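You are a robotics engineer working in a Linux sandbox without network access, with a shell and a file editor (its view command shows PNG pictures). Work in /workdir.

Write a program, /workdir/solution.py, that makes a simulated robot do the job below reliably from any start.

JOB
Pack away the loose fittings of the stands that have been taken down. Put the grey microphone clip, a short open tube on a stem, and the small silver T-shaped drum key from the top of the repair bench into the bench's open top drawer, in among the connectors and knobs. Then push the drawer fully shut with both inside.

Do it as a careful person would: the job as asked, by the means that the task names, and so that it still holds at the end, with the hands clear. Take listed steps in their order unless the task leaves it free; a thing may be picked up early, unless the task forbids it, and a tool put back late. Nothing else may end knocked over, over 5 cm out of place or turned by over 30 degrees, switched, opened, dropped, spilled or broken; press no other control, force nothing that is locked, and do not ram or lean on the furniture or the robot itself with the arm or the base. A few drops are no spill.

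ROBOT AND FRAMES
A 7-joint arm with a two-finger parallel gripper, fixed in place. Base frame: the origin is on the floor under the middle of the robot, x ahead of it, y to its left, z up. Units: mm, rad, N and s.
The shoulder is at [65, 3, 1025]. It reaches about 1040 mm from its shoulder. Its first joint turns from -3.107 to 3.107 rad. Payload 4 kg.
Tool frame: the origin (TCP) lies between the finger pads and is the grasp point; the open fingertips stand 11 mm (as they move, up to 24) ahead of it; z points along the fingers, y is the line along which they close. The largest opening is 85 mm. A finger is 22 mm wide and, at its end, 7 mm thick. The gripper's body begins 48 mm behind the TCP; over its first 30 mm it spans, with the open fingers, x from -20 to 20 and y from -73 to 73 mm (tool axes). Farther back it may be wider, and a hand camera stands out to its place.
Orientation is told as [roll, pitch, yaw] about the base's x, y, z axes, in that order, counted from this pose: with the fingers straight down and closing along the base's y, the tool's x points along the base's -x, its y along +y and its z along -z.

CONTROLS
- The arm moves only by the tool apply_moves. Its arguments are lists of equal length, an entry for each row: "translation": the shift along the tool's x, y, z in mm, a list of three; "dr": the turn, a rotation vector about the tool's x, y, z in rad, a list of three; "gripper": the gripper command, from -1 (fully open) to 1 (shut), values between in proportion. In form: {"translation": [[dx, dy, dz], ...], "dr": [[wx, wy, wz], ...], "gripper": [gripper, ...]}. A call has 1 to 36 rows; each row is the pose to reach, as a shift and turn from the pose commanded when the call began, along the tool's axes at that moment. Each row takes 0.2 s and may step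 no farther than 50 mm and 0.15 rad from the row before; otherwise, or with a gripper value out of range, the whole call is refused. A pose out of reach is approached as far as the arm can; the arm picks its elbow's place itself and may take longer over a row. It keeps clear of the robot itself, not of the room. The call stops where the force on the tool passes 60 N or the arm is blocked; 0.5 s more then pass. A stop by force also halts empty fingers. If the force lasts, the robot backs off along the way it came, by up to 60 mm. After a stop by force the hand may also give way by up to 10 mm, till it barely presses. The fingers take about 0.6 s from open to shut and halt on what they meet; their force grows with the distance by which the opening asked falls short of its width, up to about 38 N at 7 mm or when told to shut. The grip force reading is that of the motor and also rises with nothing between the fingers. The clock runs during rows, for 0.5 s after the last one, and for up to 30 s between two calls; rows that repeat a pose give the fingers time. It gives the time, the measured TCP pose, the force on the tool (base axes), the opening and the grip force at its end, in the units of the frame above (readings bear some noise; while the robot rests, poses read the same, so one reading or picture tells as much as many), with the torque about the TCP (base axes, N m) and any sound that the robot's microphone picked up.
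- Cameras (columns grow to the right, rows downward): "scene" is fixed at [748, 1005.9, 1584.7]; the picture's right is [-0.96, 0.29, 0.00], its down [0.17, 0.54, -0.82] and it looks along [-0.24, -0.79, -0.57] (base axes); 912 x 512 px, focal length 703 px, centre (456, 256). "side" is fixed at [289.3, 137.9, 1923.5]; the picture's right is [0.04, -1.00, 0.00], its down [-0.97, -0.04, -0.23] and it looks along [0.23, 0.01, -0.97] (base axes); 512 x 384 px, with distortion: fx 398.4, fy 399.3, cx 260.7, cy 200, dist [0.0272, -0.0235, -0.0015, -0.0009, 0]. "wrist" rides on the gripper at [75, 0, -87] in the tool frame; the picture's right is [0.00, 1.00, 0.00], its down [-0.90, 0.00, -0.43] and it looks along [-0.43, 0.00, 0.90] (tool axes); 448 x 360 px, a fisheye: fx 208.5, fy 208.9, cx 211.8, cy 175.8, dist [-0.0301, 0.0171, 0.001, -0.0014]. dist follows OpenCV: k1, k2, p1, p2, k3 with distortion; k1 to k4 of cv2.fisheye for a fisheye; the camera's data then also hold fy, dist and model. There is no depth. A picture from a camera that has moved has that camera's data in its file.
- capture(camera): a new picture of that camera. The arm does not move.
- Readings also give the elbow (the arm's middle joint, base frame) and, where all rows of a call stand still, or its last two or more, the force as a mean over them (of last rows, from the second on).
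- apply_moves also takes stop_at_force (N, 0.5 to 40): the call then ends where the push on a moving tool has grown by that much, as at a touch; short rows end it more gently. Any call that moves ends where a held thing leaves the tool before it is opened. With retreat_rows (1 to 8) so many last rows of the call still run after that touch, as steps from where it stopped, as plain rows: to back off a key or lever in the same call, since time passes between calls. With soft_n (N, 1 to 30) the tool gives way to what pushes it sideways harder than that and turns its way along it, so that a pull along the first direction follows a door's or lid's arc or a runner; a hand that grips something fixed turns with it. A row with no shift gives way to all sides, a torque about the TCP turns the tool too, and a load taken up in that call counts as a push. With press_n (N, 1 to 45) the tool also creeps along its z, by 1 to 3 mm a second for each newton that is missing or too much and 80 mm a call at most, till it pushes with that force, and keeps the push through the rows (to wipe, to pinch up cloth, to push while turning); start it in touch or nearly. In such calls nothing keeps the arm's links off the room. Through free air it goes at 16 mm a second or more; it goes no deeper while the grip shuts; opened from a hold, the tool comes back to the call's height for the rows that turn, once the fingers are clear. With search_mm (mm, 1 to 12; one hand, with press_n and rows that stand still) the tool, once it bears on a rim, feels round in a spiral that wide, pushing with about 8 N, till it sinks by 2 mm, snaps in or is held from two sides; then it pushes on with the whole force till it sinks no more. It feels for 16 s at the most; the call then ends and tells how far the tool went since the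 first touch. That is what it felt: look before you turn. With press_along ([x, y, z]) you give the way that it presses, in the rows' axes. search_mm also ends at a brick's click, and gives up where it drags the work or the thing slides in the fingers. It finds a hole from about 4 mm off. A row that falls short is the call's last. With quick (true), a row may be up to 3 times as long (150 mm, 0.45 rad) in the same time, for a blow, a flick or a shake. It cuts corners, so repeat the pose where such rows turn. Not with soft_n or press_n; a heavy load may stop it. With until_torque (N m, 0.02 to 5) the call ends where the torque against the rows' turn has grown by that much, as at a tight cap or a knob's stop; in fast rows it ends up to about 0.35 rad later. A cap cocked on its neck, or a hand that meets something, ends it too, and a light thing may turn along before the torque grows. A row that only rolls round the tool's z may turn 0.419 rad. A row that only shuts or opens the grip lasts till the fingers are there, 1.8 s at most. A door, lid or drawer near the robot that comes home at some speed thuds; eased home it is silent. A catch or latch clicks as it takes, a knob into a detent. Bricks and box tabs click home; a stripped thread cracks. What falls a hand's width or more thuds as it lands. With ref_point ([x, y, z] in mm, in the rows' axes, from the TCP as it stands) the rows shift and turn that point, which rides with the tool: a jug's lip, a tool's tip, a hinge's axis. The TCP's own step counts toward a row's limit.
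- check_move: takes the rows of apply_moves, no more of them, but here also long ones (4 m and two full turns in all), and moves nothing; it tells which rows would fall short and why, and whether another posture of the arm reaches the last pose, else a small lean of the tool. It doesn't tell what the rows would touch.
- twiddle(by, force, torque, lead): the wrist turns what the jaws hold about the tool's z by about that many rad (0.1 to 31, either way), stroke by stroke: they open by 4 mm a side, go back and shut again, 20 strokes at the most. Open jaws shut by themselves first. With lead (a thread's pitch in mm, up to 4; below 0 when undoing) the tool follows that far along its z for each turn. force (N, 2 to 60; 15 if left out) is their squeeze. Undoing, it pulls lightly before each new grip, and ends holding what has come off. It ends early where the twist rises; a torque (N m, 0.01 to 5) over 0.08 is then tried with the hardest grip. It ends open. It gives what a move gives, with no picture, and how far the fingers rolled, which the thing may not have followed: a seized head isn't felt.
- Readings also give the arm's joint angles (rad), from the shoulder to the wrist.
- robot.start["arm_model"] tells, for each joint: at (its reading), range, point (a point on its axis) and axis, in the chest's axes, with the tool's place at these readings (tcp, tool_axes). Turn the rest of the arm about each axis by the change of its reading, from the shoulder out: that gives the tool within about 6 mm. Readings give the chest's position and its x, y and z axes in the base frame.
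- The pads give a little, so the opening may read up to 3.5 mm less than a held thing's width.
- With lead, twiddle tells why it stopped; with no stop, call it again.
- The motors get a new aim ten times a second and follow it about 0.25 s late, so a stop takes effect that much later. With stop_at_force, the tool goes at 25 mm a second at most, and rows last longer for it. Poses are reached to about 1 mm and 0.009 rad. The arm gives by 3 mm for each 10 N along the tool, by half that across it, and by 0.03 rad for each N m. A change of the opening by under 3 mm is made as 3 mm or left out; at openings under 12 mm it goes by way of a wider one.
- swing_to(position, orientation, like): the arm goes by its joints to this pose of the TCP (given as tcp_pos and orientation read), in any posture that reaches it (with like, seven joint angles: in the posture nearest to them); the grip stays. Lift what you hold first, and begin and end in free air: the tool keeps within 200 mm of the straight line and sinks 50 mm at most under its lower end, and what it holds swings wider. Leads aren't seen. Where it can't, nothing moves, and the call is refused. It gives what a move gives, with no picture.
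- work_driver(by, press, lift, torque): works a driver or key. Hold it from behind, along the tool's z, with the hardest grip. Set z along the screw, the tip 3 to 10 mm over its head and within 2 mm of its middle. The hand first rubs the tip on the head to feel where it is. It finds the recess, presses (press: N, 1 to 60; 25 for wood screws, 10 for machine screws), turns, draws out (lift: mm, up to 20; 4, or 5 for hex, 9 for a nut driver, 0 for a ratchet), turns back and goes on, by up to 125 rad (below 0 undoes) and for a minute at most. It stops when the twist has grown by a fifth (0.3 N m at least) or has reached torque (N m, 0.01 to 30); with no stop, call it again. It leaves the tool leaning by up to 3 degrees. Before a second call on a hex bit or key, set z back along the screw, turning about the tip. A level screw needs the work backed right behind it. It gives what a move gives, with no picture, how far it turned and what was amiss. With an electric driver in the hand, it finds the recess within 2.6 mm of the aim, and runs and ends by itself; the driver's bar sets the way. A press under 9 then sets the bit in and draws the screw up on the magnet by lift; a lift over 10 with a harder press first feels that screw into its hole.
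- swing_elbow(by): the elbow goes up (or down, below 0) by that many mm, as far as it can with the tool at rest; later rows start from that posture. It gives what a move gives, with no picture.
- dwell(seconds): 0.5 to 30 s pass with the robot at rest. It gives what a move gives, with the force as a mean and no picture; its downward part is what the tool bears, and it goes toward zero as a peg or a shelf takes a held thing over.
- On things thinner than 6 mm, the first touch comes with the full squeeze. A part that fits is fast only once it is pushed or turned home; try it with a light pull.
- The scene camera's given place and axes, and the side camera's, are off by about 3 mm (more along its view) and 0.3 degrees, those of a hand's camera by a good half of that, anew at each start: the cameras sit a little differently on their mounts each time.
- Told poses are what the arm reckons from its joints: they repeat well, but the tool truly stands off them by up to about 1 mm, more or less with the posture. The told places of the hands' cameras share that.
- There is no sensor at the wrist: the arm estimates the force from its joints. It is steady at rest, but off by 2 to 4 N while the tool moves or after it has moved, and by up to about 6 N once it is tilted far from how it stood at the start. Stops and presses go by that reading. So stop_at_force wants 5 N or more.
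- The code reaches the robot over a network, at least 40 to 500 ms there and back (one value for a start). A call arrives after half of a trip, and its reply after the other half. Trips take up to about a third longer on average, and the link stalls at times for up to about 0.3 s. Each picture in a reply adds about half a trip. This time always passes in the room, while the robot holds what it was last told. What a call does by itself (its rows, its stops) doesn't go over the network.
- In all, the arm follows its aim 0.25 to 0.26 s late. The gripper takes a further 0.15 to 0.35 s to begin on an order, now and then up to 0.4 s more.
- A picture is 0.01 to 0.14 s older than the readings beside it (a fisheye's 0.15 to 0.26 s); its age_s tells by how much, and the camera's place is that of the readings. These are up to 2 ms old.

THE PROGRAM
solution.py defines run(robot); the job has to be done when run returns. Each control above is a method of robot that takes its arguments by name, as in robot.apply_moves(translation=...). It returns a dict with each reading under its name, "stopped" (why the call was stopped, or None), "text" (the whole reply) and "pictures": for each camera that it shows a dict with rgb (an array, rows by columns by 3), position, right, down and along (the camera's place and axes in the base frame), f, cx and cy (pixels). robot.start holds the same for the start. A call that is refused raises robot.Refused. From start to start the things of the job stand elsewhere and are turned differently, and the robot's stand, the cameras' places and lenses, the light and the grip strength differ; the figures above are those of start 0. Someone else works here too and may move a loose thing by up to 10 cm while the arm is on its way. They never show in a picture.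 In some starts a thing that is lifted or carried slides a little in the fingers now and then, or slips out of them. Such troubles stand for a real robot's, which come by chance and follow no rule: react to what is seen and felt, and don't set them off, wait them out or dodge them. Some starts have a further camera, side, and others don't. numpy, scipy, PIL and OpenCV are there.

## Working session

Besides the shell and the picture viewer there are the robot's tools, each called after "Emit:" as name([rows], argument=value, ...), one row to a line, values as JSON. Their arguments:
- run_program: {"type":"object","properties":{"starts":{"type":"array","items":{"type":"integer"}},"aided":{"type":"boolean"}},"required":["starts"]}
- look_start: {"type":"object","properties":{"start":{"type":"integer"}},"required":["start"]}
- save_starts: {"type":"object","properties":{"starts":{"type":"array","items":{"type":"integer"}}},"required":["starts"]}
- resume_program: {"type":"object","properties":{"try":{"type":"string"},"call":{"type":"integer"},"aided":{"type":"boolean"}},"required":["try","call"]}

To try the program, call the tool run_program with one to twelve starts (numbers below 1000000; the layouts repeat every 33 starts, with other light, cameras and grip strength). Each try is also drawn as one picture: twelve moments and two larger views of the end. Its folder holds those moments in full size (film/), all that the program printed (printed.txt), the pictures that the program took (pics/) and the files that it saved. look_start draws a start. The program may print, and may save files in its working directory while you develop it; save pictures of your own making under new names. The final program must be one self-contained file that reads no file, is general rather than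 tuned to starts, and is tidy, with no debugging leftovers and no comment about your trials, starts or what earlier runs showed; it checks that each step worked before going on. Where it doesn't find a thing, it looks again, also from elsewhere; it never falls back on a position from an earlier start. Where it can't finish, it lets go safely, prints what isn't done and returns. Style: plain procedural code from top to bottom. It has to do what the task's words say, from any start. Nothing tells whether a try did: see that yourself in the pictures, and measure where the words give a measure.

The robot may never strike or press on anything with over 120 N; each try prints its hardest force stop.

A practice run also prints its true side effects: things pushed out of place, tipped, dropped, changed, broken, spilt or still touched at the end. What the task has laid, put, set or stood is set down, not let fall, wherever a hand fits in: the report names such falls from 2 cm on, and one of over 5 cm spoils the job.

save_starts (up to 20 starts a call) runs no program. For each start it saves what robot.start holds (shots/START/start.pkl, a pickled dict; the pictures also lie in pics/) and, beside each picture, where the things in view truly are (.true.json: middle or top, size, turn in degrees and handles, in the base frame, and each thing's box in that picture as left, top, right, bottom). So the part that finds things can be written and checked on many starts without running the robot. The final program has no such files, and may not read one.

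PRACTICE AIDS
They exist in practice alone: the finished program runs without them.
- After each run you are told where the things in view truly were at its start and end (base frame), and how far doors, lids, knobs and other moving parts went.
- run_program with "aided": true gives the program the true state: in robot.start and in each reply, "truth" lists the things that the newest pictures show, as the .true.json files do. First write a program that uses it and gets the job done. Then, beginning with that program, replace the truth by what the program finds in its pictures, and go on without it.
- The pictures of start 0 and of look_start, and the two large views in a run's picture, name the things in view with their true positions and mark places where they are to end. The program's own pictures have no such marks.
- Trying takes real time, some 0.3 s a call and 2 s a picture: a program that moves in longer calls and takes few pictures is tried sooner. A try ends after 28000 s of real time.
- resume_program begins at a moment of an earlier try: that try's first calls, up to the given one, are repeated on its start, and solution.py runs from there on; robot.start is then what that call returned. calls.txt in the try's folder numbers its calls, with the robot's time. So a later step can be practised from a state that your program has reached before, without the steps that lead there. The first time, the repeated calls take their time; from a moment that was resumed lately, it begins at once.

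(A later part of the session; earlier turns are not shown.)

View /workdir/v/a.png

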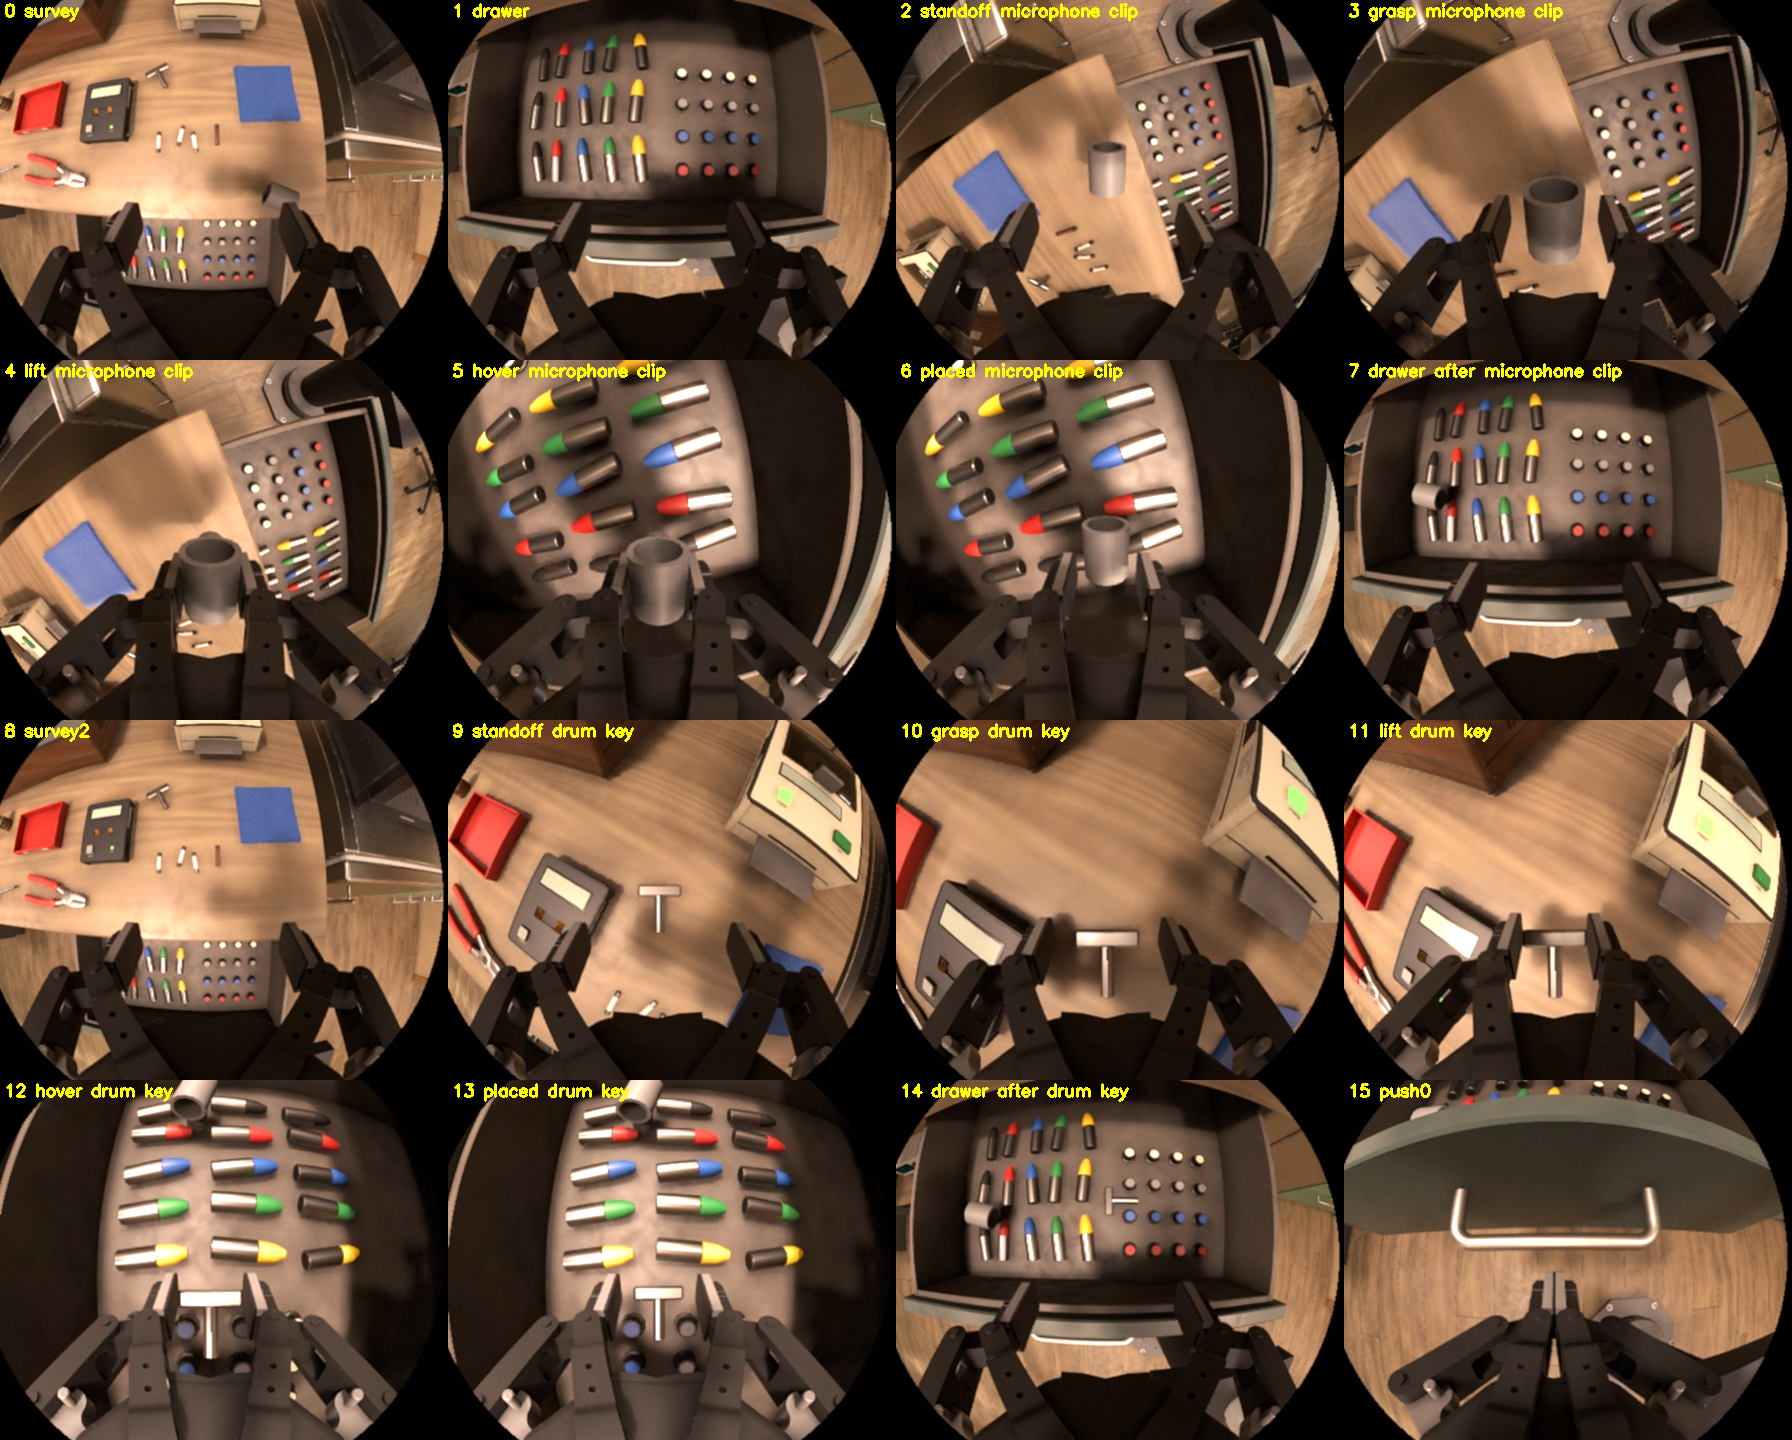

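```bash
cd /workdir && ls -la . src runs shots | head -120 && cat src/00_head.py src/10_arm.py
```

```text
.:
total 80
drwxr-xr-x  8 agent agent  4096 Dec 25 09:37 .
drwxr-xr-x 22 root  root   4096 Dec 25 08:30 ..
-rw-r--r--  1 agent agent   509 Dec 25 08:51 kin.py
-rw-r--r--  1 agent agent  1864 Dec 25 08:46 lib.py
-rw-r--r--  1 agent agent   415 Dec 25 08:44 mont.py
drwxr-xr-x  2 agent agent  4096 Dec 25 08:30 pics
drwxr-xr-x  6 agent agent  4096 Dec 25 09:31 runs
drwxr-xr-x 55 agent agent  4096 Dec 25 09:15 shots
-rw-r--r--  1 agent agent   319 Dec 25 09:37 showlog.py
-rw-r--r--  1 agent agent 22950 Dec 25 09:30 solution.py
drwxr-xr-x  2 agent agent  4096 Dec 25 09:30 src
drwxr-xr-x  3 agent agent  4096 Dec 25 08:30 start0
-rw-r--r--  1 agent agent   592 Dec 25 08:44 summ.py
-rw-r--r--  1 agent agent   902 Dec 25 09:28 t_plan.py
drwxr-xr-x  2 agent agent  4096 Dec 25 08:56 v

runs:
total 24
drwxr-xr-x 6 agent agent 4096 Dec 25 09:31 .
drwxr-xr-x 8 agent agent 4096 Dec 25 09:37 ..
drwxr-xr-x 4 agent agent 4096 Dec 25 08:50 003_start0
drwxr-xr-x 4 agent agent 4096 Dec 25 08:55 004_start0
drwxr-xr-x 4 agent agent 4096 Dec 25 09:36 006_start0
drwxr-xr-x 4 agent agent 4096 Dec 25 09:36 006_start1

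shots:
total 220
drwxr-xr-x 55 agent agent 4096 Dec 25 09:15 .
drwxr-xr-x  8 agent agent 4096 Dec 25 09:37 ..
drwxr-xr-x  3 agent agent 4096 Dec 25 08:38 0
drwxr-xr-x  3 agent agent 4096 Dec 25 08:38 1
drwxr-xr-x  3 agent agent 4096 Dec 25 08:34 10
drwxr-xr-x  3 agent agent 4096 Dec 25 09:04 100
drwxr-xr-x  3 agent agent 4096 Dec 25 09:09 1009
drwxr-xr-x  3 agent agent 4096 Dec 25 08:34 11
drwxr-xr-x  3 agent agent 4096 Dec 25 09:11 1110
drwxr-xr-x  3 agent agent 4096 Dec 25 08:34 12
drwxr-xr-x  3 agent agent 4096 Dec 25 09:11 1211
drwxr-xr-x  3 agent agent 4096 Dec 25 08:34 13
drwxr-xr-x  3 agent agent 4096 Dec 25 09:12 1312
drwxr-xr-x  3 agent agent 4096 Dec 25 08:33 14
drwxr-xr-x  3 agent agent 4096 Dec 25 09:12 1413
drwxr-xr-x  3 agent agent 4096 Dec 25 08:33 15
drwxr-xr-x  3 agent agent 4096 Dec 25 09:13 1514
drwxr-xr-x  3 agent agent 4096 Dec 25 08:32 16
drwxr-xr-x  3 agent agent 4096 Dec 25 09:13 1615
drwxr-xr-x  3 agent agent 4096 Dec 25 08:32 17
drwxr-xr-x  3 agent agent 4096 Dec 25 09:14 1716
drwxr-xr-x  3 agent agent 4096 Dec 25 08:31 18
drwxr-xr-x  3 agent agent 4096 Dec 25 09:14 1817
drwxr-xr-x  3 agent agent 4096 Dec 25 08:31 19
drwxr-xr-x  3 agent agent 4096 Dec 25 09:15 1918
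drwxr-xr-x  3 agent agent 4096 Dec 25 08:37 2
drwxr-xr-x  3 agent agent 4096 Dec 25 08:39 20
drwxr-xr-x  3 agent agent 4096 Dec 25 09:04 201
drwxr-xr-x  3 agent agent 4096 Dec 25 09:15 2019
drwxr-xr-x  3 agent agent 4096 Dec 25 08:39 21
drwxr-xr-x  3 agent agent 4096 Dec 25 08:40 22
drwxr-xr-x  3 agent agent 4096 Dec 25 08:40 23
drwxr-xr-x  3 agent agent 4096 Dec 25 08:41 24
drwxr-xr-x  3 agent agent 4096 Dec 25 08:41 25
drwxr-xr-x  3 agent agent 4096 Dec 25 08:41 26
drwxr-xr-x  3 agent agent 4096 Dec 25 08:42 27
drwxr-xr-x  3 agent agent 4096 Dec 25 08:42 28
drwxr-xr-x  3 agent agent 4096 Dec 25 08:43 29
drwxr-xr-x  3 agent agent 4096 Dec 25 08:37 3
drwxr-xr-x  3 agent agent 4096 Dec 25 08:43 30
drwxr-xr-x  3 agent agent 4096 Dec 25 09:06 302
drwxr-xr-x  3 agent agent 4096 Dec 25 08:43 31
drwxr-xr-x  3 agent agent 4096 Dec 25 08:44 32
drwxr-xr-x  3 agent agent 4096 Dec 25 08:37 4
drwxr-xr-x  3 agent agent 4096 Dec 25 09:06 403
drwxr-xr-x  3 agent agent 4096 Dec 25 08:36 5
drwxr-xr-x  3 agent agent 4096 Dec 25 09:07 504
drwxr-xr-x  3 agent agent 4096 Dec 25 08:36 6
drwxr-xr-x  3 agent agent 4096 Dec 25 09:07 605
drwxr-xr-x  3 agent agent 4096 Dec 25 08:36 7
drwxr-xr-x  3 agent agent 4096 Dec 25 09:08 706
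drwxr-xr-x  3 agent agent 4096 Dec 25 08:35 8
drwxr-xr-x  3 agent agent 4096 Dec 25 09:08 807
drwxr-xr-x  3 agent agent 4096 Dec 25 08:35 9
drwxr-xr-x  3 agent agent 4096 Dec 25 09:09 908

src:
total 44
drwxr-xr-x 2 agent agent 4096 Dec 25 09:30 .
drwxr-xr-x 8 agent agent 4096 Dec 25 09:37 ..
-rw-r--r-- 1 agent agent 5150 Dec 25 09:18 00_head.py
-rw-r--r-- 1 agent agent 5716 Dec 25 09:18 10_arm.py
-rw-r--r-- 1 agent agent 6596 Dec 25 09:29 30_plan.py
-rw-r--r-- 1 agent agent  904 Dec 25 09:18 dev_aided.py
-rw-r--r-- 1 agent agent 4584 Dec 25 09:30 dev_run1.py
"""Put the microphone clip and the drum key into the open bench drawer and push it shut.

The work is planned in the bench's frame: the origin is on the floor under the bench's front edge,
at the drawer's middle; u points into the bench, v to its left, z up. Lengths are in mm.
A hand pose is [u, v, z, heading, lean]: heading is the direction of the hand's camera side, lean
is how far the fingers point that way from straight down. The fingers always close level.
"""
import cv2
import numpy as np
from scipy.spatial.transform import Rotation

# The furniture's measures. Those along u count from the face of the drawer's front panel.
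BENCH_Z, FLOOR_Z, PANEL_Z, WALL_Z, HANDLE_Z = 900.0, 724.0, 852.0, 845.0, 797.0
BENCH_END_V, INNER_V, PANEL_V, HANDLE_V = -260.0, 210.0, 232.0, 60.0
PANEL_U, INNER_U, HANDLE_U, HANDLE_RADIUS = 18.0, 28.0, -34.0, 3.5
SHUT_FACE_U = 12.0
CONTENTS_HEIGHT = 20.0

# Each way in which a thing can rest: its rods (end, end, radius) and its grips
# (x, y, z, closing direction, width, height of the fingertips, cost).
RESTS = {
    "clip standing": {
        "rods": [((0, -20, 45.5), (0, 20, 45.5), 16), ((0, 0, 0), (0, 0, 31), 9)],
        "grips": [(0, 0, 45.5, 0, 32, 27, 0), (0, 0, 45.5, np.pi / 2, 40, 27, 1)]},
    "clip on its side": {
        "rods": [((0, -20, 16), (0, 20, 16), 16), ((14.3, 0, 13.7), (44.9, 0, 8.9), 9)],
        "grips": [(5, 0, 16, np.pi / 2, 40, 3, 0), (33, 0, 11, np.pi / 2, 18, 2, 1)]},
    "clip on its end": {
        "rods": [((0, 0, 0), (0, 0, 40), 16), ((14.5, 0, 20), (45.5, 0, 20), 9)],
        "grips": [(0, 0, 28, np.pi / 2, 32, 18, 0)]},
    "key lying": {
        "rods": [((18, -21, 5), (18, 21, 5), 5), ((-23, 0, 5), (13, 0, 5), 5)],
        "grips": [(-3, 0, 5, np.pi / 2, 10, 1, 0), (18, 0, 5, np.pi / 2, 42, 1, 0),
                  (0, 0, 5, 0, 46, 1, 0), (18, 17, 5, 0, 10, 1, 0), (18, -17, 5, 0, 10, 1, 0)]},
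}
THINGS = {"microphone clip": ["clip standing", "clip on its side", "clip on its end"],
          "drum key": ["key lying"]}

FULL_OPENING = 85.0
CARRY_HEIGHT = 42.0
STAND_OFF = 75.0
TRAVEL_Z = 1010.0
MAP_HALF = 500


# ---------------------------------------------------------------- geometry

def wrap(angle):
    return (angle + np.pi) % (2 * np.pi) - np.pi


def turn(angle):
    c, s = np.cos(angle), np.sin(angle)
    return np.array([[c, -s, 0], [s, c, 0], [0, 0, 1]])


def hand_axes(heading, lean):
    """The tool's x, y and z as columns."""
    c, s = np.cos(lean), np.sin(lean)
    return turn(heading) @ np.array([[c, 0, s], [0, -1, 0], [s, 0, -c]])


def to_base(bench, pose):
    position = bench["origin"] + turn(bench["yaw"]) @ pose[:3]
    return position, hand_axes(pose[3] + bench["yaw"], pose[4])


def shifted(pose, u=0.0, v=0.0, z=0.0, back=0.0):
    """The pose, shifted along the bench's axes and back along the fingers."""
    shift = np.array([u, v, z]) - back * hand_axes(pose[3], pose[4])[:, 2]
    return pose + np.r_[shift, 0, 0]


def placed(thing, points):
    """Points of a thing's own frame in the bench's frame."""
    return np.asarray(points, float) @ turn(thing["yaw"]).T + thing["at"]


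def rod_axes(a, b):
    along = (b - a) / np.linalg.norm(b - a)
    side = np.cross(along, [0, 0, 1] if abs(along[2]) < 0.9 else [1, 0, 0])
    side /= np.linalg.norm(side)
    return along, side, np.cross(along, side)


def surface_points(rest):
    points = []
    angles = np.arange(12)[:, None] * np.pi / 6
    for a, b, radius in RESTS[rest]["rods"]:
        a, b = np.array(a, float), np.array(b, float)
        _, side, up = rod_axes(a, b)
        ring = radius * (np.cos(angles) * side + np.sin(angles) * up)
        points += [middle + ring for middle in np.linspace(a, b, 9)]
    return np.vstack(points)


def tip_reach(opening):
    """How far the fingertips stand ahead of the TCP; the fingers swing on links."""
    return np.sqrt(57.5 ** 2 - (opening / 2 - 5.5) ** 2) - 33.0


def hand_points(opening):
    """Points that outline the fingers, the gripper, its cameras and the wrist, in tool axes."""
    tip, half = tip_reach(opening), opening / 2
    boxes = [(60, 98, -14, 14, -116, -82, 10), (-56, -38, -17, 17, -130, -88, 10),
             (40, 78, -47, 47, -168, -143, 12)]
    for s in (1, -1):
        boxes += [(-11, 11, s * half, s * (half + 7), tip - 26, tip, 4),
                  (-11, 11, s * half, s * (half + 14), tip - 38, tip - 26, 7),
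                  (-18, 18, s * half, s * (half + 28), tip - 62, tip - 38, 10),
                  (-20, 20, s * 10, s * (62 + 0.13 * opening), -85, tip - 62, 10)]
    points = []
    for box in boxes:
        sides = [np.linspace(lo, hi, 2 + int(abs(hi - lo) / box[6])) for lo, hi in zip(box[0:6:2], box[1:6:2])]
        grid = np.stack(np.meshgrid(*sides), -1).reshape(-1, 3)
        faces = sum((grid[:, i] == sides[i][0]) * 1 + (grid[:, i] == sides[i][-1]) for i in range(3))
        points.append(grid[faces >= 2])
    angles = np.arange(16) * np.pi / 8
    for z in np.arange(-72, -320, -16):
        radius = 40 if z > -120 else 47
        points.append(np.c_[radius * np.cos(angles), radius * np.sin(angles), np.full(16, z)])
    return np.vstack(points)


# ---------------------------------------------------------------- the arm

def arm_measures(start):
    model = start["arm_model"]
    points = np.array(model["point"])
    return {"shoulder": np.r_[points[0][:2], points[1][2]] + start["chest position"],
            "upper": np.linalg.norm(points[3] - points[1]),
            "lower": np.linalg.norm(points[5] - points[3]),
            "hand": np.linalg.norm(model["tcp"] - points[5])}


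def posture(job, pose):
    """Joint angles for the pose with the elbow up, or None where they come near a limit."""
    arm = job["arm"]
    position, axes = to_base(job["bench"], pose)
    wrist = position - arm["hand"] * axes[:, 2] - arm["shoulder"]
    cosine = (wrist @ wrist - arm["upper"] ** 2 - arm["lower"] ** 2) / (2 * arm["upper"] * arm["lower"])
    if not np.cos(2.4) < cosine < np.cos(0.38):
        return None
    q1, q4 = np.arctan2(wrist[1], wrist[0]), np.arccos(cosine)
    q2 = (np.arctan2(np.hypot(*wrist[:2]), wrist[2])
          - np.arctan2(arm["lower"] * np.sin(q4), arm["upper"] + arm["lower"] * cosine))
    rest = (turn(q1) @ Rotation.from_euler("y", q2 + q4).as_matrix()).T @ axes @ turn(np.pi)
    q5, q6 = -np.arctan2(rest[1, 2], rest[0, 2]), np.arccos(np.clip(rest[2, 2], -1, 1))
    q7 = -np.arctan2(rest[2, 1], -rest[2, 0])
    wound = abs(pose[3] + job["bench"]["yaw"] - q1 - q7) > np.pi
    if wound or abs(q5) > 1.6 or not 0.25 < q6 < 1.95 or abs(q7) > 2.8:
        return None
    return [float(q) for q in (q1, q2, 0, q4, q5, q6, q7)]


def unwound(job, pose):
    """The same pose with the heading that the last joint reaches without passing its stop."""
    ahead = to_base(job["bench"], pose)[0] - job["arm"]["shoulder"]
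    outward = np.arctan2(ahead[1], ahead[0]) - job["bench"]["yaw"]
    return np.r_[pose[:3], outward + wrap(pose[3] - outward), pose[4]]


def in_reach(job, *poses):
    """Whether the straight ways from pose to pose are in reach."""
    way = [p for a, b in zip(poses, poses[1:]) for p in np.linspace(a, b, 5)]
    return all(posture(job, p) for p in way or poses)


def measured_axes(reading):
    return Rotation.from_euler("xyz", reading["orientation"]).as_matrix() @ np.diag([-1.0, 1, -1])


def hand_pose(job):
    bench, now = job["bench"], job["now"]
    position = turn(-bench["yaw"]) @ (now["tcp_pos"] - bench["origin"])
    axes = turn(-bench["yaw"]) @ measured_axes(now)
    heading = np.arctan2(axes[0, 1], -axes[1, 1])
    return unwound(job, np.r_[position, heading, np.arctan2(axes[2, 0], -axes[2, 2])])


def send(job, poses, **options):
    """Run through the poses, one to a row. False if the arm stopped or fell short."""
    for first in range(0, len(poses), 36):
        here, axes = np.array(job["now"]["tcp_pos"]), measured_axes(job["now"])
        rows = [to_base(job["bench"], pose) for pose in poses[first:first + 36]]
        job["now"] = job["robot"].apply_moves(
            translation=[(axes.T @ (position - here)).tolist() for position, _ in rows],
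            dr=[Rotation.from_matrix(axes.T @ goal).as_rotvec().tolist() for _, goal in rows],
            gripper=[1 - 2 * job["opening"] / FULL_OPENING] * len(rows), **options)
        if job["now"]["stopped"] or np.linalg.norm(rows[-1][0] - job["now"]["tcp_pos"]) > 12:
            return False
    return True


def move(job, *poses, step=28.0, **options):
    """Move straight from pose to pose by at most step mm a row, easing out of and into each."""
    rows, here = [], hand_pose(job)
    for goal in poses:
        length = max(np.linalg.norm((goal - here)[:3]) / step, np.linalg.norm((goal - here)[3:]) / 0.125)
        speeds = np.r_[0.4, np.ones(int(np.ceil(max(length - 0.8, 0)))), 0.4]
        rows += [here + share * (goal - here) for share in np.cumsum(speeds) / speeds.sum()]
        here = goal
    leg = 36 if abs(rows[-1][3] - rows[0][3]) < 2.8 else 22
    return all(send(job, rows[i:i + leg], **options) for i in range(0, len(rows), leg))


def set_opening(job, opening):
    job["opening"] = float(np.clip(opening, 0, FULL_OPENING))
    job["now"] = job["robot"].apply_moves(translation=[[0, 0, 0]] * 4, dr=[[0, 0, 0]] * 4,
                                          gripper=[1 - 2 * job["opening"] / FULL_OPENING] * 4)


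def swing(job, pose):
    """Go to the pose by the joints, into the posture with the elbow up."""
    position, _ = to_base(job["bench"], pose)
    orientation = [0.0, float(pose[4]), float(wrap(pose[3] + job["bench"]["yaw"] - np.pi))]
    try:
        job["now"] = job["robot"].swing_to(position=position.tolist(), orientation=orientation,
                                           like=posture(job, pose))
    except job["robot"].Refused:
        return move(job, pose)
    return not job["now"]["stopped"]


def rise(job):
    """Straight up to the height for travel, and back along the fingers where the reach ends."""
    here = hand_pose(job)
    if here[2] > TRAVEL_Z - 5:
        return True
    up = shifted(here, z=TRAVEL_Z - here[2])
    if not posture(job, up) and here[2] > BENCH_Z:
        up = shifted(here, back=(TRAVEL_Z - here[2]) / np.cos(here[4]))
    return move(job, up)


def travel(job, pose):
    """Take the empty hand to the pose, over all that stands on the bench."""
    if not rise(job):
        return False
    above = shifted(pose, back=max(TRAVEL_Z - pose[2], 0) / np.cos(pose[4]))
    if pose[2] < BENCH_Z + 50:
        above = shifted(pose, z=TRAVEL_Z - pose[2])
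    if in_reach(job, hand_pose(job), above) and abs(job["now"]["joint angles"][2]) < 0.8:
        if move(job, above, pose, step=40):
            return True
        if job["now"]["stopped"] or not rise(job):
            return False
    return swing(job, above) and move(job, pose)
```

```bash
cd /workdir && cat src/30_plan.py src/dev_aided.py src/dev_run1.py lib.py showlog.py mont.py
```

```text
# ---------------------------------------------------------------- choosing grasps and places

def blank_map():
    """A map of the bench's frame, a pixel to a mm: rows go along u, columns along v."""
    return np.zeros((2 * MAP_HALF, 2 * MAP_HALF), np.uint8)


def map_box(u0, u1, v0, v1):
    mask = blank_map()
    u0, u1, v0, v1 = (int(np.clip(round(x) + MAP_HALF, 0, 2 * MAP_HALF)) for x in (u0, u1, v0, v1))
    mask[u0:u1 + 1, v0:v1 + 1] = 1
    return mask


def map_hull(points):
    mask = blank_map()
    cv2.fillConvexPoly(mask, cv2.convexHull(np.rint(points[:, 1::-1] + MAP_HALF).astype(np.int32)), 1)
    return mask


def footprint(thing):
    rods = np.split(placed(thing, surface_points(thing["rest"])), len(RESTS[thing["rest"]]["rods"]))
    return np.max([map_hull(rod) for rod in rods], axis=0)


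def obstacle(mask, top, margin):
    """What stands on the mask up to the height top, and should be passed by the margin."""
    outside = cv2.distanceTransform(1 - mask, cv2.DIST_L2, cv2.DIST_MASK_PRECISE)
    inside = cv2.distanceTransform(mask, cv2.DIST_L2, cv2.DIST_MASK_PRECISE)
    return {"distance": np.minimum(outside, 999) - inside, "top": top, "margin": margin}


def furniture(bench):
    face = bench["face"]
    walls = map_box(face, 0, -PANEL_V, PANEL_V) - map_box(face + INNER_U, 0, -INNER_V, INNER_V)
    return [obstacle(map_box(0, MAP_HALF, BENCH_END_V, MAP_HALF), BENCH_Z, 8), obstacle(walls, PANEL_Z, 8)]


def slack(obstacles, points, shifts=np.zeros((1, 2))):
    """For each level shift: by how much the points, coming from above, clear all the margins."""
    least = np.full(len(shifts), 20.0)
    points = points[np.argsort(points[:, 2])]
    cells = np.clip(np.rint(points[:, :2]) + MAP_HALF, 0, 2 * MAP_HALF - 1).astype(np.int32) @ [2 * MAP_HALF, 1]
    cells, lowest = np.unique(cells, return_index=True)
    steps = np.rint(shifts).astype(np.int32) @ [2 * MAP_HALF, 1]
    for item in obstacles:
        over = (points[lowest, 2] - item["top"]).astype(np.float32)
        low = over < item["margin"] + 8
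        if low.any():
            aside, over = item["distance"].take(cells[low] + steps[:, None], mode="clip"), over[low]
            apart = np.sqrt(np.maximum(aside, 0) ** 2 + np.maximum(over, 0) ** 2)
            clear = apart + np.minimum(np.maximum(aside, over), 0)
            least = np.minimum(least, clear.min(1) - item["margin"])
    return least


def hand_at(pose, points):
    return points @ hand_axes(pose[3], pose[4]).T + pose[:3]


def grip_pose(grip, side, lean):
    """The hand's pose in the thing's frame: the fingers' lower corners at the grip's tip height,
    and what the pads span at the grip's height centred on its point."""
    x, y, z, closing, width, tip_z, _ = grip
    heading, depth = closing + side * np.pi / 2, z - tip_z
    behind = depth * np.tan(lean)
    ahead = min(depth / max(np.tan(lean), 1e-6), 22 / np.cos(lean) - behind)
    corner = np.array([x, y, tip_z]) - turn(heading)[:, 0] * (ahead - behind) / 2
    return np.r_[corner - hand_axes(heading, lean) @ [-11, 0, tip_reach(width)], heading, lean]


def pose_on(job, thing, local):
    return unwound(job, np.r_[placed(thing, local[:3]), local[3] + thing["yaw"], local[4]])


def carried(thing, pose):
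    """The pose that holds the thing at the height for carrying."""
    return shifted(pose, z=BENCH_Z + CARRY_HEIGHT - thing["at"][2])


def grasp_options(job, thing, obstacles):
    """The ways to take the thing that are in reach, with the least leans that do."""
    options = []
    for grip in RESTS[thing["rest"]]["grips"]:
        width = grip[4]
        for side in (1, -1):
            found = 0
            for lean in np.radians([0, 10, 18, 25, 31, 37, 43]):
                local = grip_pose(grip, side, lean)
                pose = pose_on(job, thing, local)
                if not in_reach(job, shifted(pose, back=STAND_OFF), pose, carried(thing, pose)):
                    continue
                room, opening = max((min(slack(obstacles, hand_at(pose, hand_points(width + gap)))[0], 3)
                                     + gap / 8, width + gap) for gap in (10, 16, 24))
                options.append({"local": local, "width": width, "opening": opening,
                                "score": room - grip[6] - 4 * lean})
                found += 1
                if found == 2:
                    break
    return sorted(options, key=lambda option: -option["score"])


def free_spots(bench, rest, obstacles):
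    """For each turn of the thing, the spots on the drawer's floor where it has most room."""
    spots = np.mgrid[round(bench["face"]) + INNER_U + 40:-40:2, 45 - INNER_V:INNER_V - 45:2].reshape(2, -1).T
    spots = spots[slack(obstacles, np.array([[0, 0, FLOOR_Z]]), spots) > 2]
    result = []
    for yaw in np.radians(np.arange(0, 360, 15)):
        room = slack(obstacles, surface_points(rest) @ turn(yaw).T + [0, 0, FLOOR_Z], spots)
        good = np.flatnonzero(room > min(room.max(initial=0), 5) - 3)
        good = good[::1 + len(good) // 500]
        if len(good):
            result.append((yaw, spots[good], room[good]))
    return result


def choose_place(job, thing, options, obstacles, reserved=()):
    """The best of the grasps, together with a place in the drawer for it."""
    best = None
    spots = free_spots(job["bench"], thing["rest"], obstacles[2:] + list(reserved))
    for option in options:
        points = hand_points(option["width"] + 6)
        start = carried(thing, pose_on(job, thing, option["local"]))
        for yaw, shifts, room in spots:
            if best and option["score"] + min(room.max(), 7) < best["score"]:
                continue
            goal = {"rest": thing["rest"], "at": np.array([0, 0, FLOOR_Z]), "yaw": yaw}
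            hand = hand_at(pose_on(job, goal, option["local"]), points)
            room = np.minimum(room, slack(obstacles[2:], hand, shifts))
            walls = slack(obstacles[:2], hand, shifts)
            scores = np.where(walls < 0, -np.inf, np.minimum(room, 7) + 0.05 * room + 0.1 * walls)
            for i in np.argsort(-scores)[:40:8]:
                goal["at"] = np.r_[shifts[i], FLOOR_Z]
                pose = pose_on(job, goal, option["local"])
                score = option["score"] + scores[i] - 0.8 * abs(pose[3] - start[3])
                if scores[i] == -np.inf or (best and score < best["score"]):
                    break
                if in_reach(job, start, carried(goal, pose), pose):
                    best = dict(option, goal=goal, score=score, room=room[i])
                    break
    return best


import pickle, time
LOG=[]
def true_bench(start):
    d=[t for t in start['truth'] if 'handles' in t and t['name']=='top bench drawer'][0]
    u=-np.array(d['axis']);u/=np.linalg.norm(u)
    o=np.array(d['handles'][0])+u*(22+d['now']);o[2]=0
    return {'origin':o,'yaw':np.arctan2(u[1],u[0]),'face':12-d['now']}
def true_thing(bench,truth,name):
    for t in truth:
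        if t['name']==name:
            at=turn(-bench['yaw'])@(np.array(t['centre'])-bench['origin']);at[2]=BENCH_Z
            return {'rest':THINGS[name][0],'at':at,'yaw':np.radians(t['yaw'])-bench['yaw']}
def true_contents():
    m=blank_map()
    for u in(-170,-125,-80,-35):
        for v in(-165,-130,-95,-60): cv2.circle(m,(v+500,u+500),11,1,-1)
    for u in(-154,-74,6):
        for v in(-1,39,78,118,160):
            m|=map_box(u-30,u+8,v-10,v+10)|map_hull(np.array([[u+8,v-9],[u+8,v+9],[u+31,v-4],[u+31,v+4]]))
    return m

def snap(job,tag,cam='wrist'):
    r=job['robot'].capture(camera=cam)
    LOG.append({'tag':tag,'cam':cam,'pic':r['pictures'][cam],'truth':r.get('truth'),'now':{k:v for k,v in job['now'].items() if k not in('pictures','truth','arm_model')},'bench':dict(job['bench'])})
    return r
def say(job,tag):
    n=job['now'];p=hand_pose(job)
    extra=[l for l in n['text'].split('\n') if l.split(':')[0] not in('t','tcp_pos','orientation','contact_force','mean force','wrist_torque','width','grasp_force','joint angles','elbow','chest position','chest axes') and not l.startswith('joints allow')]
    print('%-10s t%.1f'%(tag,n['t']),np.round(p[:3],1),np.round(np.degrees(p[3:])),'F',n['contact_force'],'w',n['width'],'g',n['grasp_force'],'q',np.round(n['joint angles'],1),extra)
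def run(robot):
    np.set_printoptions(precision=1,suppress=True,linewidth=200)
    s=robot.start;b=true_bench(s)
    job={'robot':robot,'now':s,'bench':b,'arm':arm_measures(s),'opening':FULL_OPENING}
    survey=unwound(job,np.array([30,-70,1090,0,np.radians(28)]))
    view=unwound(job,np.array([-190,-30,905,0,np.radians(20)]))
    swing(job,survey);say(job,'survey');truth=snap(job,'survey')['truth']+s['truth']
    travel(job,view);say(job,'view');snap(job,'drawer')
    obs=furniture(b)+[obstacle(true_contents(),FLOOR_Z+20,1)]
    k=true_thing(b,truth,'drum key');kp=choose_place(job,k,grasp_options(job,k,[]),obs)
    h=hand_at(pose_on(job,kp['goal'],kp['local']),hand_points(kp['width']+6))
    reserved=[obstacle(map_hull(h[h[:,2]<FLOOR_Z+75])|footprint(kp['goal']),2000,15)]
    for name in THINGS:
        for attempt in range(3):
            t=true_thing(b,truth,name)
            p=choose_place(job,t,grasp_options(job,t,[]),obs,reserved)
            if p is None: print('no plan');break
            print(name,t,p)
            g=pose_on(job,t,p['local'])
            job['opening']=FULL_OPENING
            travel(job,shifted(g,back=STAND_OFF));say(job,'standoff')
            truth=snap(job,'standoff '+name)['truth']+truth
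            t2=true_thing(b,truth,name)
            if np.linalg.norm(t2['at']-t['at'])>3: print('MOVED',t2);continue
            job['opening']=p['opening']
            move(job,shifted(g,back=25));say(job,'near')
            move(job,shifted(g,back=4),step=6,stop_at_force=9);say(job,'nearer')
            move(job,g,step=2,stop_at_force=9);say(job,'down')
            truth=snap(job,'grasp '+name)['truth']+truth
            t2=true_thing(b,truth,name)
            if np.linalg.norm(t2['at']-t['at'])>3: print('MOVED',t2);move(job,shifted(g,back=STAND_OFF));continue
            set_opening(job,0);say(job,'shut')
            move(job,carried(t,g),step=15);say(job,'lift')
            print([x for x in snap(job,'lift '+name)['truth'] if x['name']==name])
            z=pose_on(job,p['goal'],p['local'])
            ok=move(job,carried(p['goal'],z),shifted(z,z=35));say(job,'hover')
            truth=snap(job,'hover '+name)['truth']+truth
            print([x for x in truth if x['name']==name][:1])
            if not ok or job['now']['width']<5: print('LOST');snap(job,'lost','scene');break
            ok=move(job,shifted(z,z=8),step=5,stop_at_force=7);say(job,'low')
            if ok: move(job,shifted(z,z=-3),step=1.2,stop_at_force=6);say(job,'touch')
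            print('aim',z)
            set_opening(job,p['width']+6);say(job,'open')
            move(job,shifted(hand_pose(job),z=40),step=10)
            print([x for x in snap(job,'placed '+name)['truth'] if x['name']==name])
            obs=obs+[obstacle(footprint(p['goal']),FLOOR_Z+(62 if 'clip' in name else 10),4)];reserved=[]
            break
        rise(job);job['opening']=FULL_OPENING
        travel(job,view);snap(job,'drawer after '+name)
        if 'clip' in name: travel(job,survey);truth=snap(job,'survey2')['truth']+truth
    rise(job)
    job['opening']=0
    for lean in np.radians([35,30,25,20]):
        c=np.array([b['face']+HANDLE_U,0,HANDLE_Z])-hand_axes(0,lean)@[11+HANDLE_RADIUS,0,8]
        a=unwound(job,np.r_[c,0,lean]);e=shifted(a,u=SHUT_FACE_U-b['face']+8)
        if in_reach(job,shifted(a,u=-20,z=TRAVEL_Z-a[2]),shifted(a,u=-20),e): break
    else: print('no push');return
    travel(job,shifted(a,u=-20));say(job,'push0');snap(job,'push0')
    for d in (10,60,120,180,230):
        ok=move(job,shifted(a,u=d),step=5,stop_at_force=30);say(job,'push')
    move(job,e,step=2,stop_at_force=20);say(job,'pushend');print('aim',shifted(e,u=-8))
    move(job,shifted(hand_pose(job),u=-40));snap(job,'shut')
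    rise(job);snap(job,'end')
    pickle.dump(LOG,open('log.pkl','wb'))
import pickle,json,glob,numpy as np,cv2
from mont import mont
def project(c,P):
    P=np.asarray(P,float)-np.asarray(c['position'])
    x=P@np.asarray(c['right']);y=P@np.asarray(c['down']);z=P@np.asarray(c['along'])
    fy=c.get('fy',c['f'])
    if c.get('model')=='fisheye':
        r=np.hypot(x,y)+1e-9;t=np.arctan2(r,z);k=c['dist'];t2=t*t
        d=t*(1+t2*(k[0]+t2*(k[1]+t2*(k[2]+t2*k[3]))))/r
        a,b=x*d,y*d
    else:
        z=np.maximum(z,1e-3);a,b=x/z,y/z
        if 'dist' in c:
            k1,k2,p1,p2,k3=c['dist'];r2=np.minimum(a*a+b*b,1.2);g=1+r2*(k1+r2*(k2+r2*k3))
            a,b=a*g+2*p1*a*b+p2*(r2+2*a*a),b*g+p1*(r2+2*b*b)+2*p2*a*b
    return np.stack([c['cx']+c['f']*a,c['cy']+fy*b],-1)
def load(n):
    s=pickle.load(open(f'shots/{n}/start.pkl','rb'));th={}
    for f in glob.glob(f'shots/{n}/pics/*.true.json'):
        for t in json.load(open(f))['things']:
            if 'top' not in t: th[t['name']]=t
    return s,th
def frame_of(th):
    d=th['top bench drawer'];u=-np.array(d['axis']);u/=np.linalg.norm(u)
    o=np.array(d['handles'][0])+u*(302+d['now']-250);o[2]=0
    return o,u,np.array([-u[1],u[0],0])
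def ortho(c,fr,z,ur,vr,step):
    o,u,v=fr
    U,V=np.meshgrid(np.arange(ur[1],ur[0],-step),np.arange(vr[1],vr[0],-step),indexing='ij')
    P=o+U[...,None]*u+V[...,None]*v+np.array([0,0,z])
    q=project(c,P).astype(np.float32)
    return cv2.remap(c['rgb'],q[...,0],q[...,1],cv2.INTER_CUBIC)
def grid(im,ur,vr,step,g=50):
    im=im.copy()
    for u in range(int(np.ceil(ur[0]/g))*g,int(ur[1]),g):
        y=int(round((ur[1]-u)/step));cv2.line(im,(0,y),(12,y),(0,255,255),1);cv2.putText(im,str(u),(14,y+4),0,.4,(0,255,255),1)
    for v in range(int(np.ceil(vr[0]/g))*g,int(vr[1]),g):
        x=int(round((vr[1]-v)/step));cv2.line(im,(x,0),(x,12),(0,255,255),1);cv2.putText(im,str(v),(x-12,24),0,.4,(0,255,255),1)
    return im
from lib import *
import sys
L=pickle.load(open(sys.argv[1]+'/log.pkl','rb'))
sel=eval(sys.argv[2]) if len(sys.argv)>2 else range(len(L))
ims=[cv2.resize(np.clip(L[i]['pic']['rgb'][...,::-1]*1.25,0,255).astype(np.uint8),(448,360)) for i in sel]
cv2.imwrite('v/a.png',mont(ims,4,['%d %s'%(i,L[i]['tag']) for i in sel]))
import sys,cv2,numpy as np
def mont(ims,cols,labels=None):
    h=max(i.shape[0] for i in ims); w=max(i.shape[1] for i in ims)
    rows=(len(ims)+cols-1)//cols
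    o=np.zeros((rows*h,cols*w,3),np.uint8)
    for k,i in enumerate(ims):
        i=i.copy()
        if labels: cv2.putText(i,str(labels[k]),(4,16),0,0.55,(0,255,255),2)
        o[k//cols*h:k//cols*h+i.shape[0],k%cols*w:k%cols*w+i.shape[1]]=i
    return o
```

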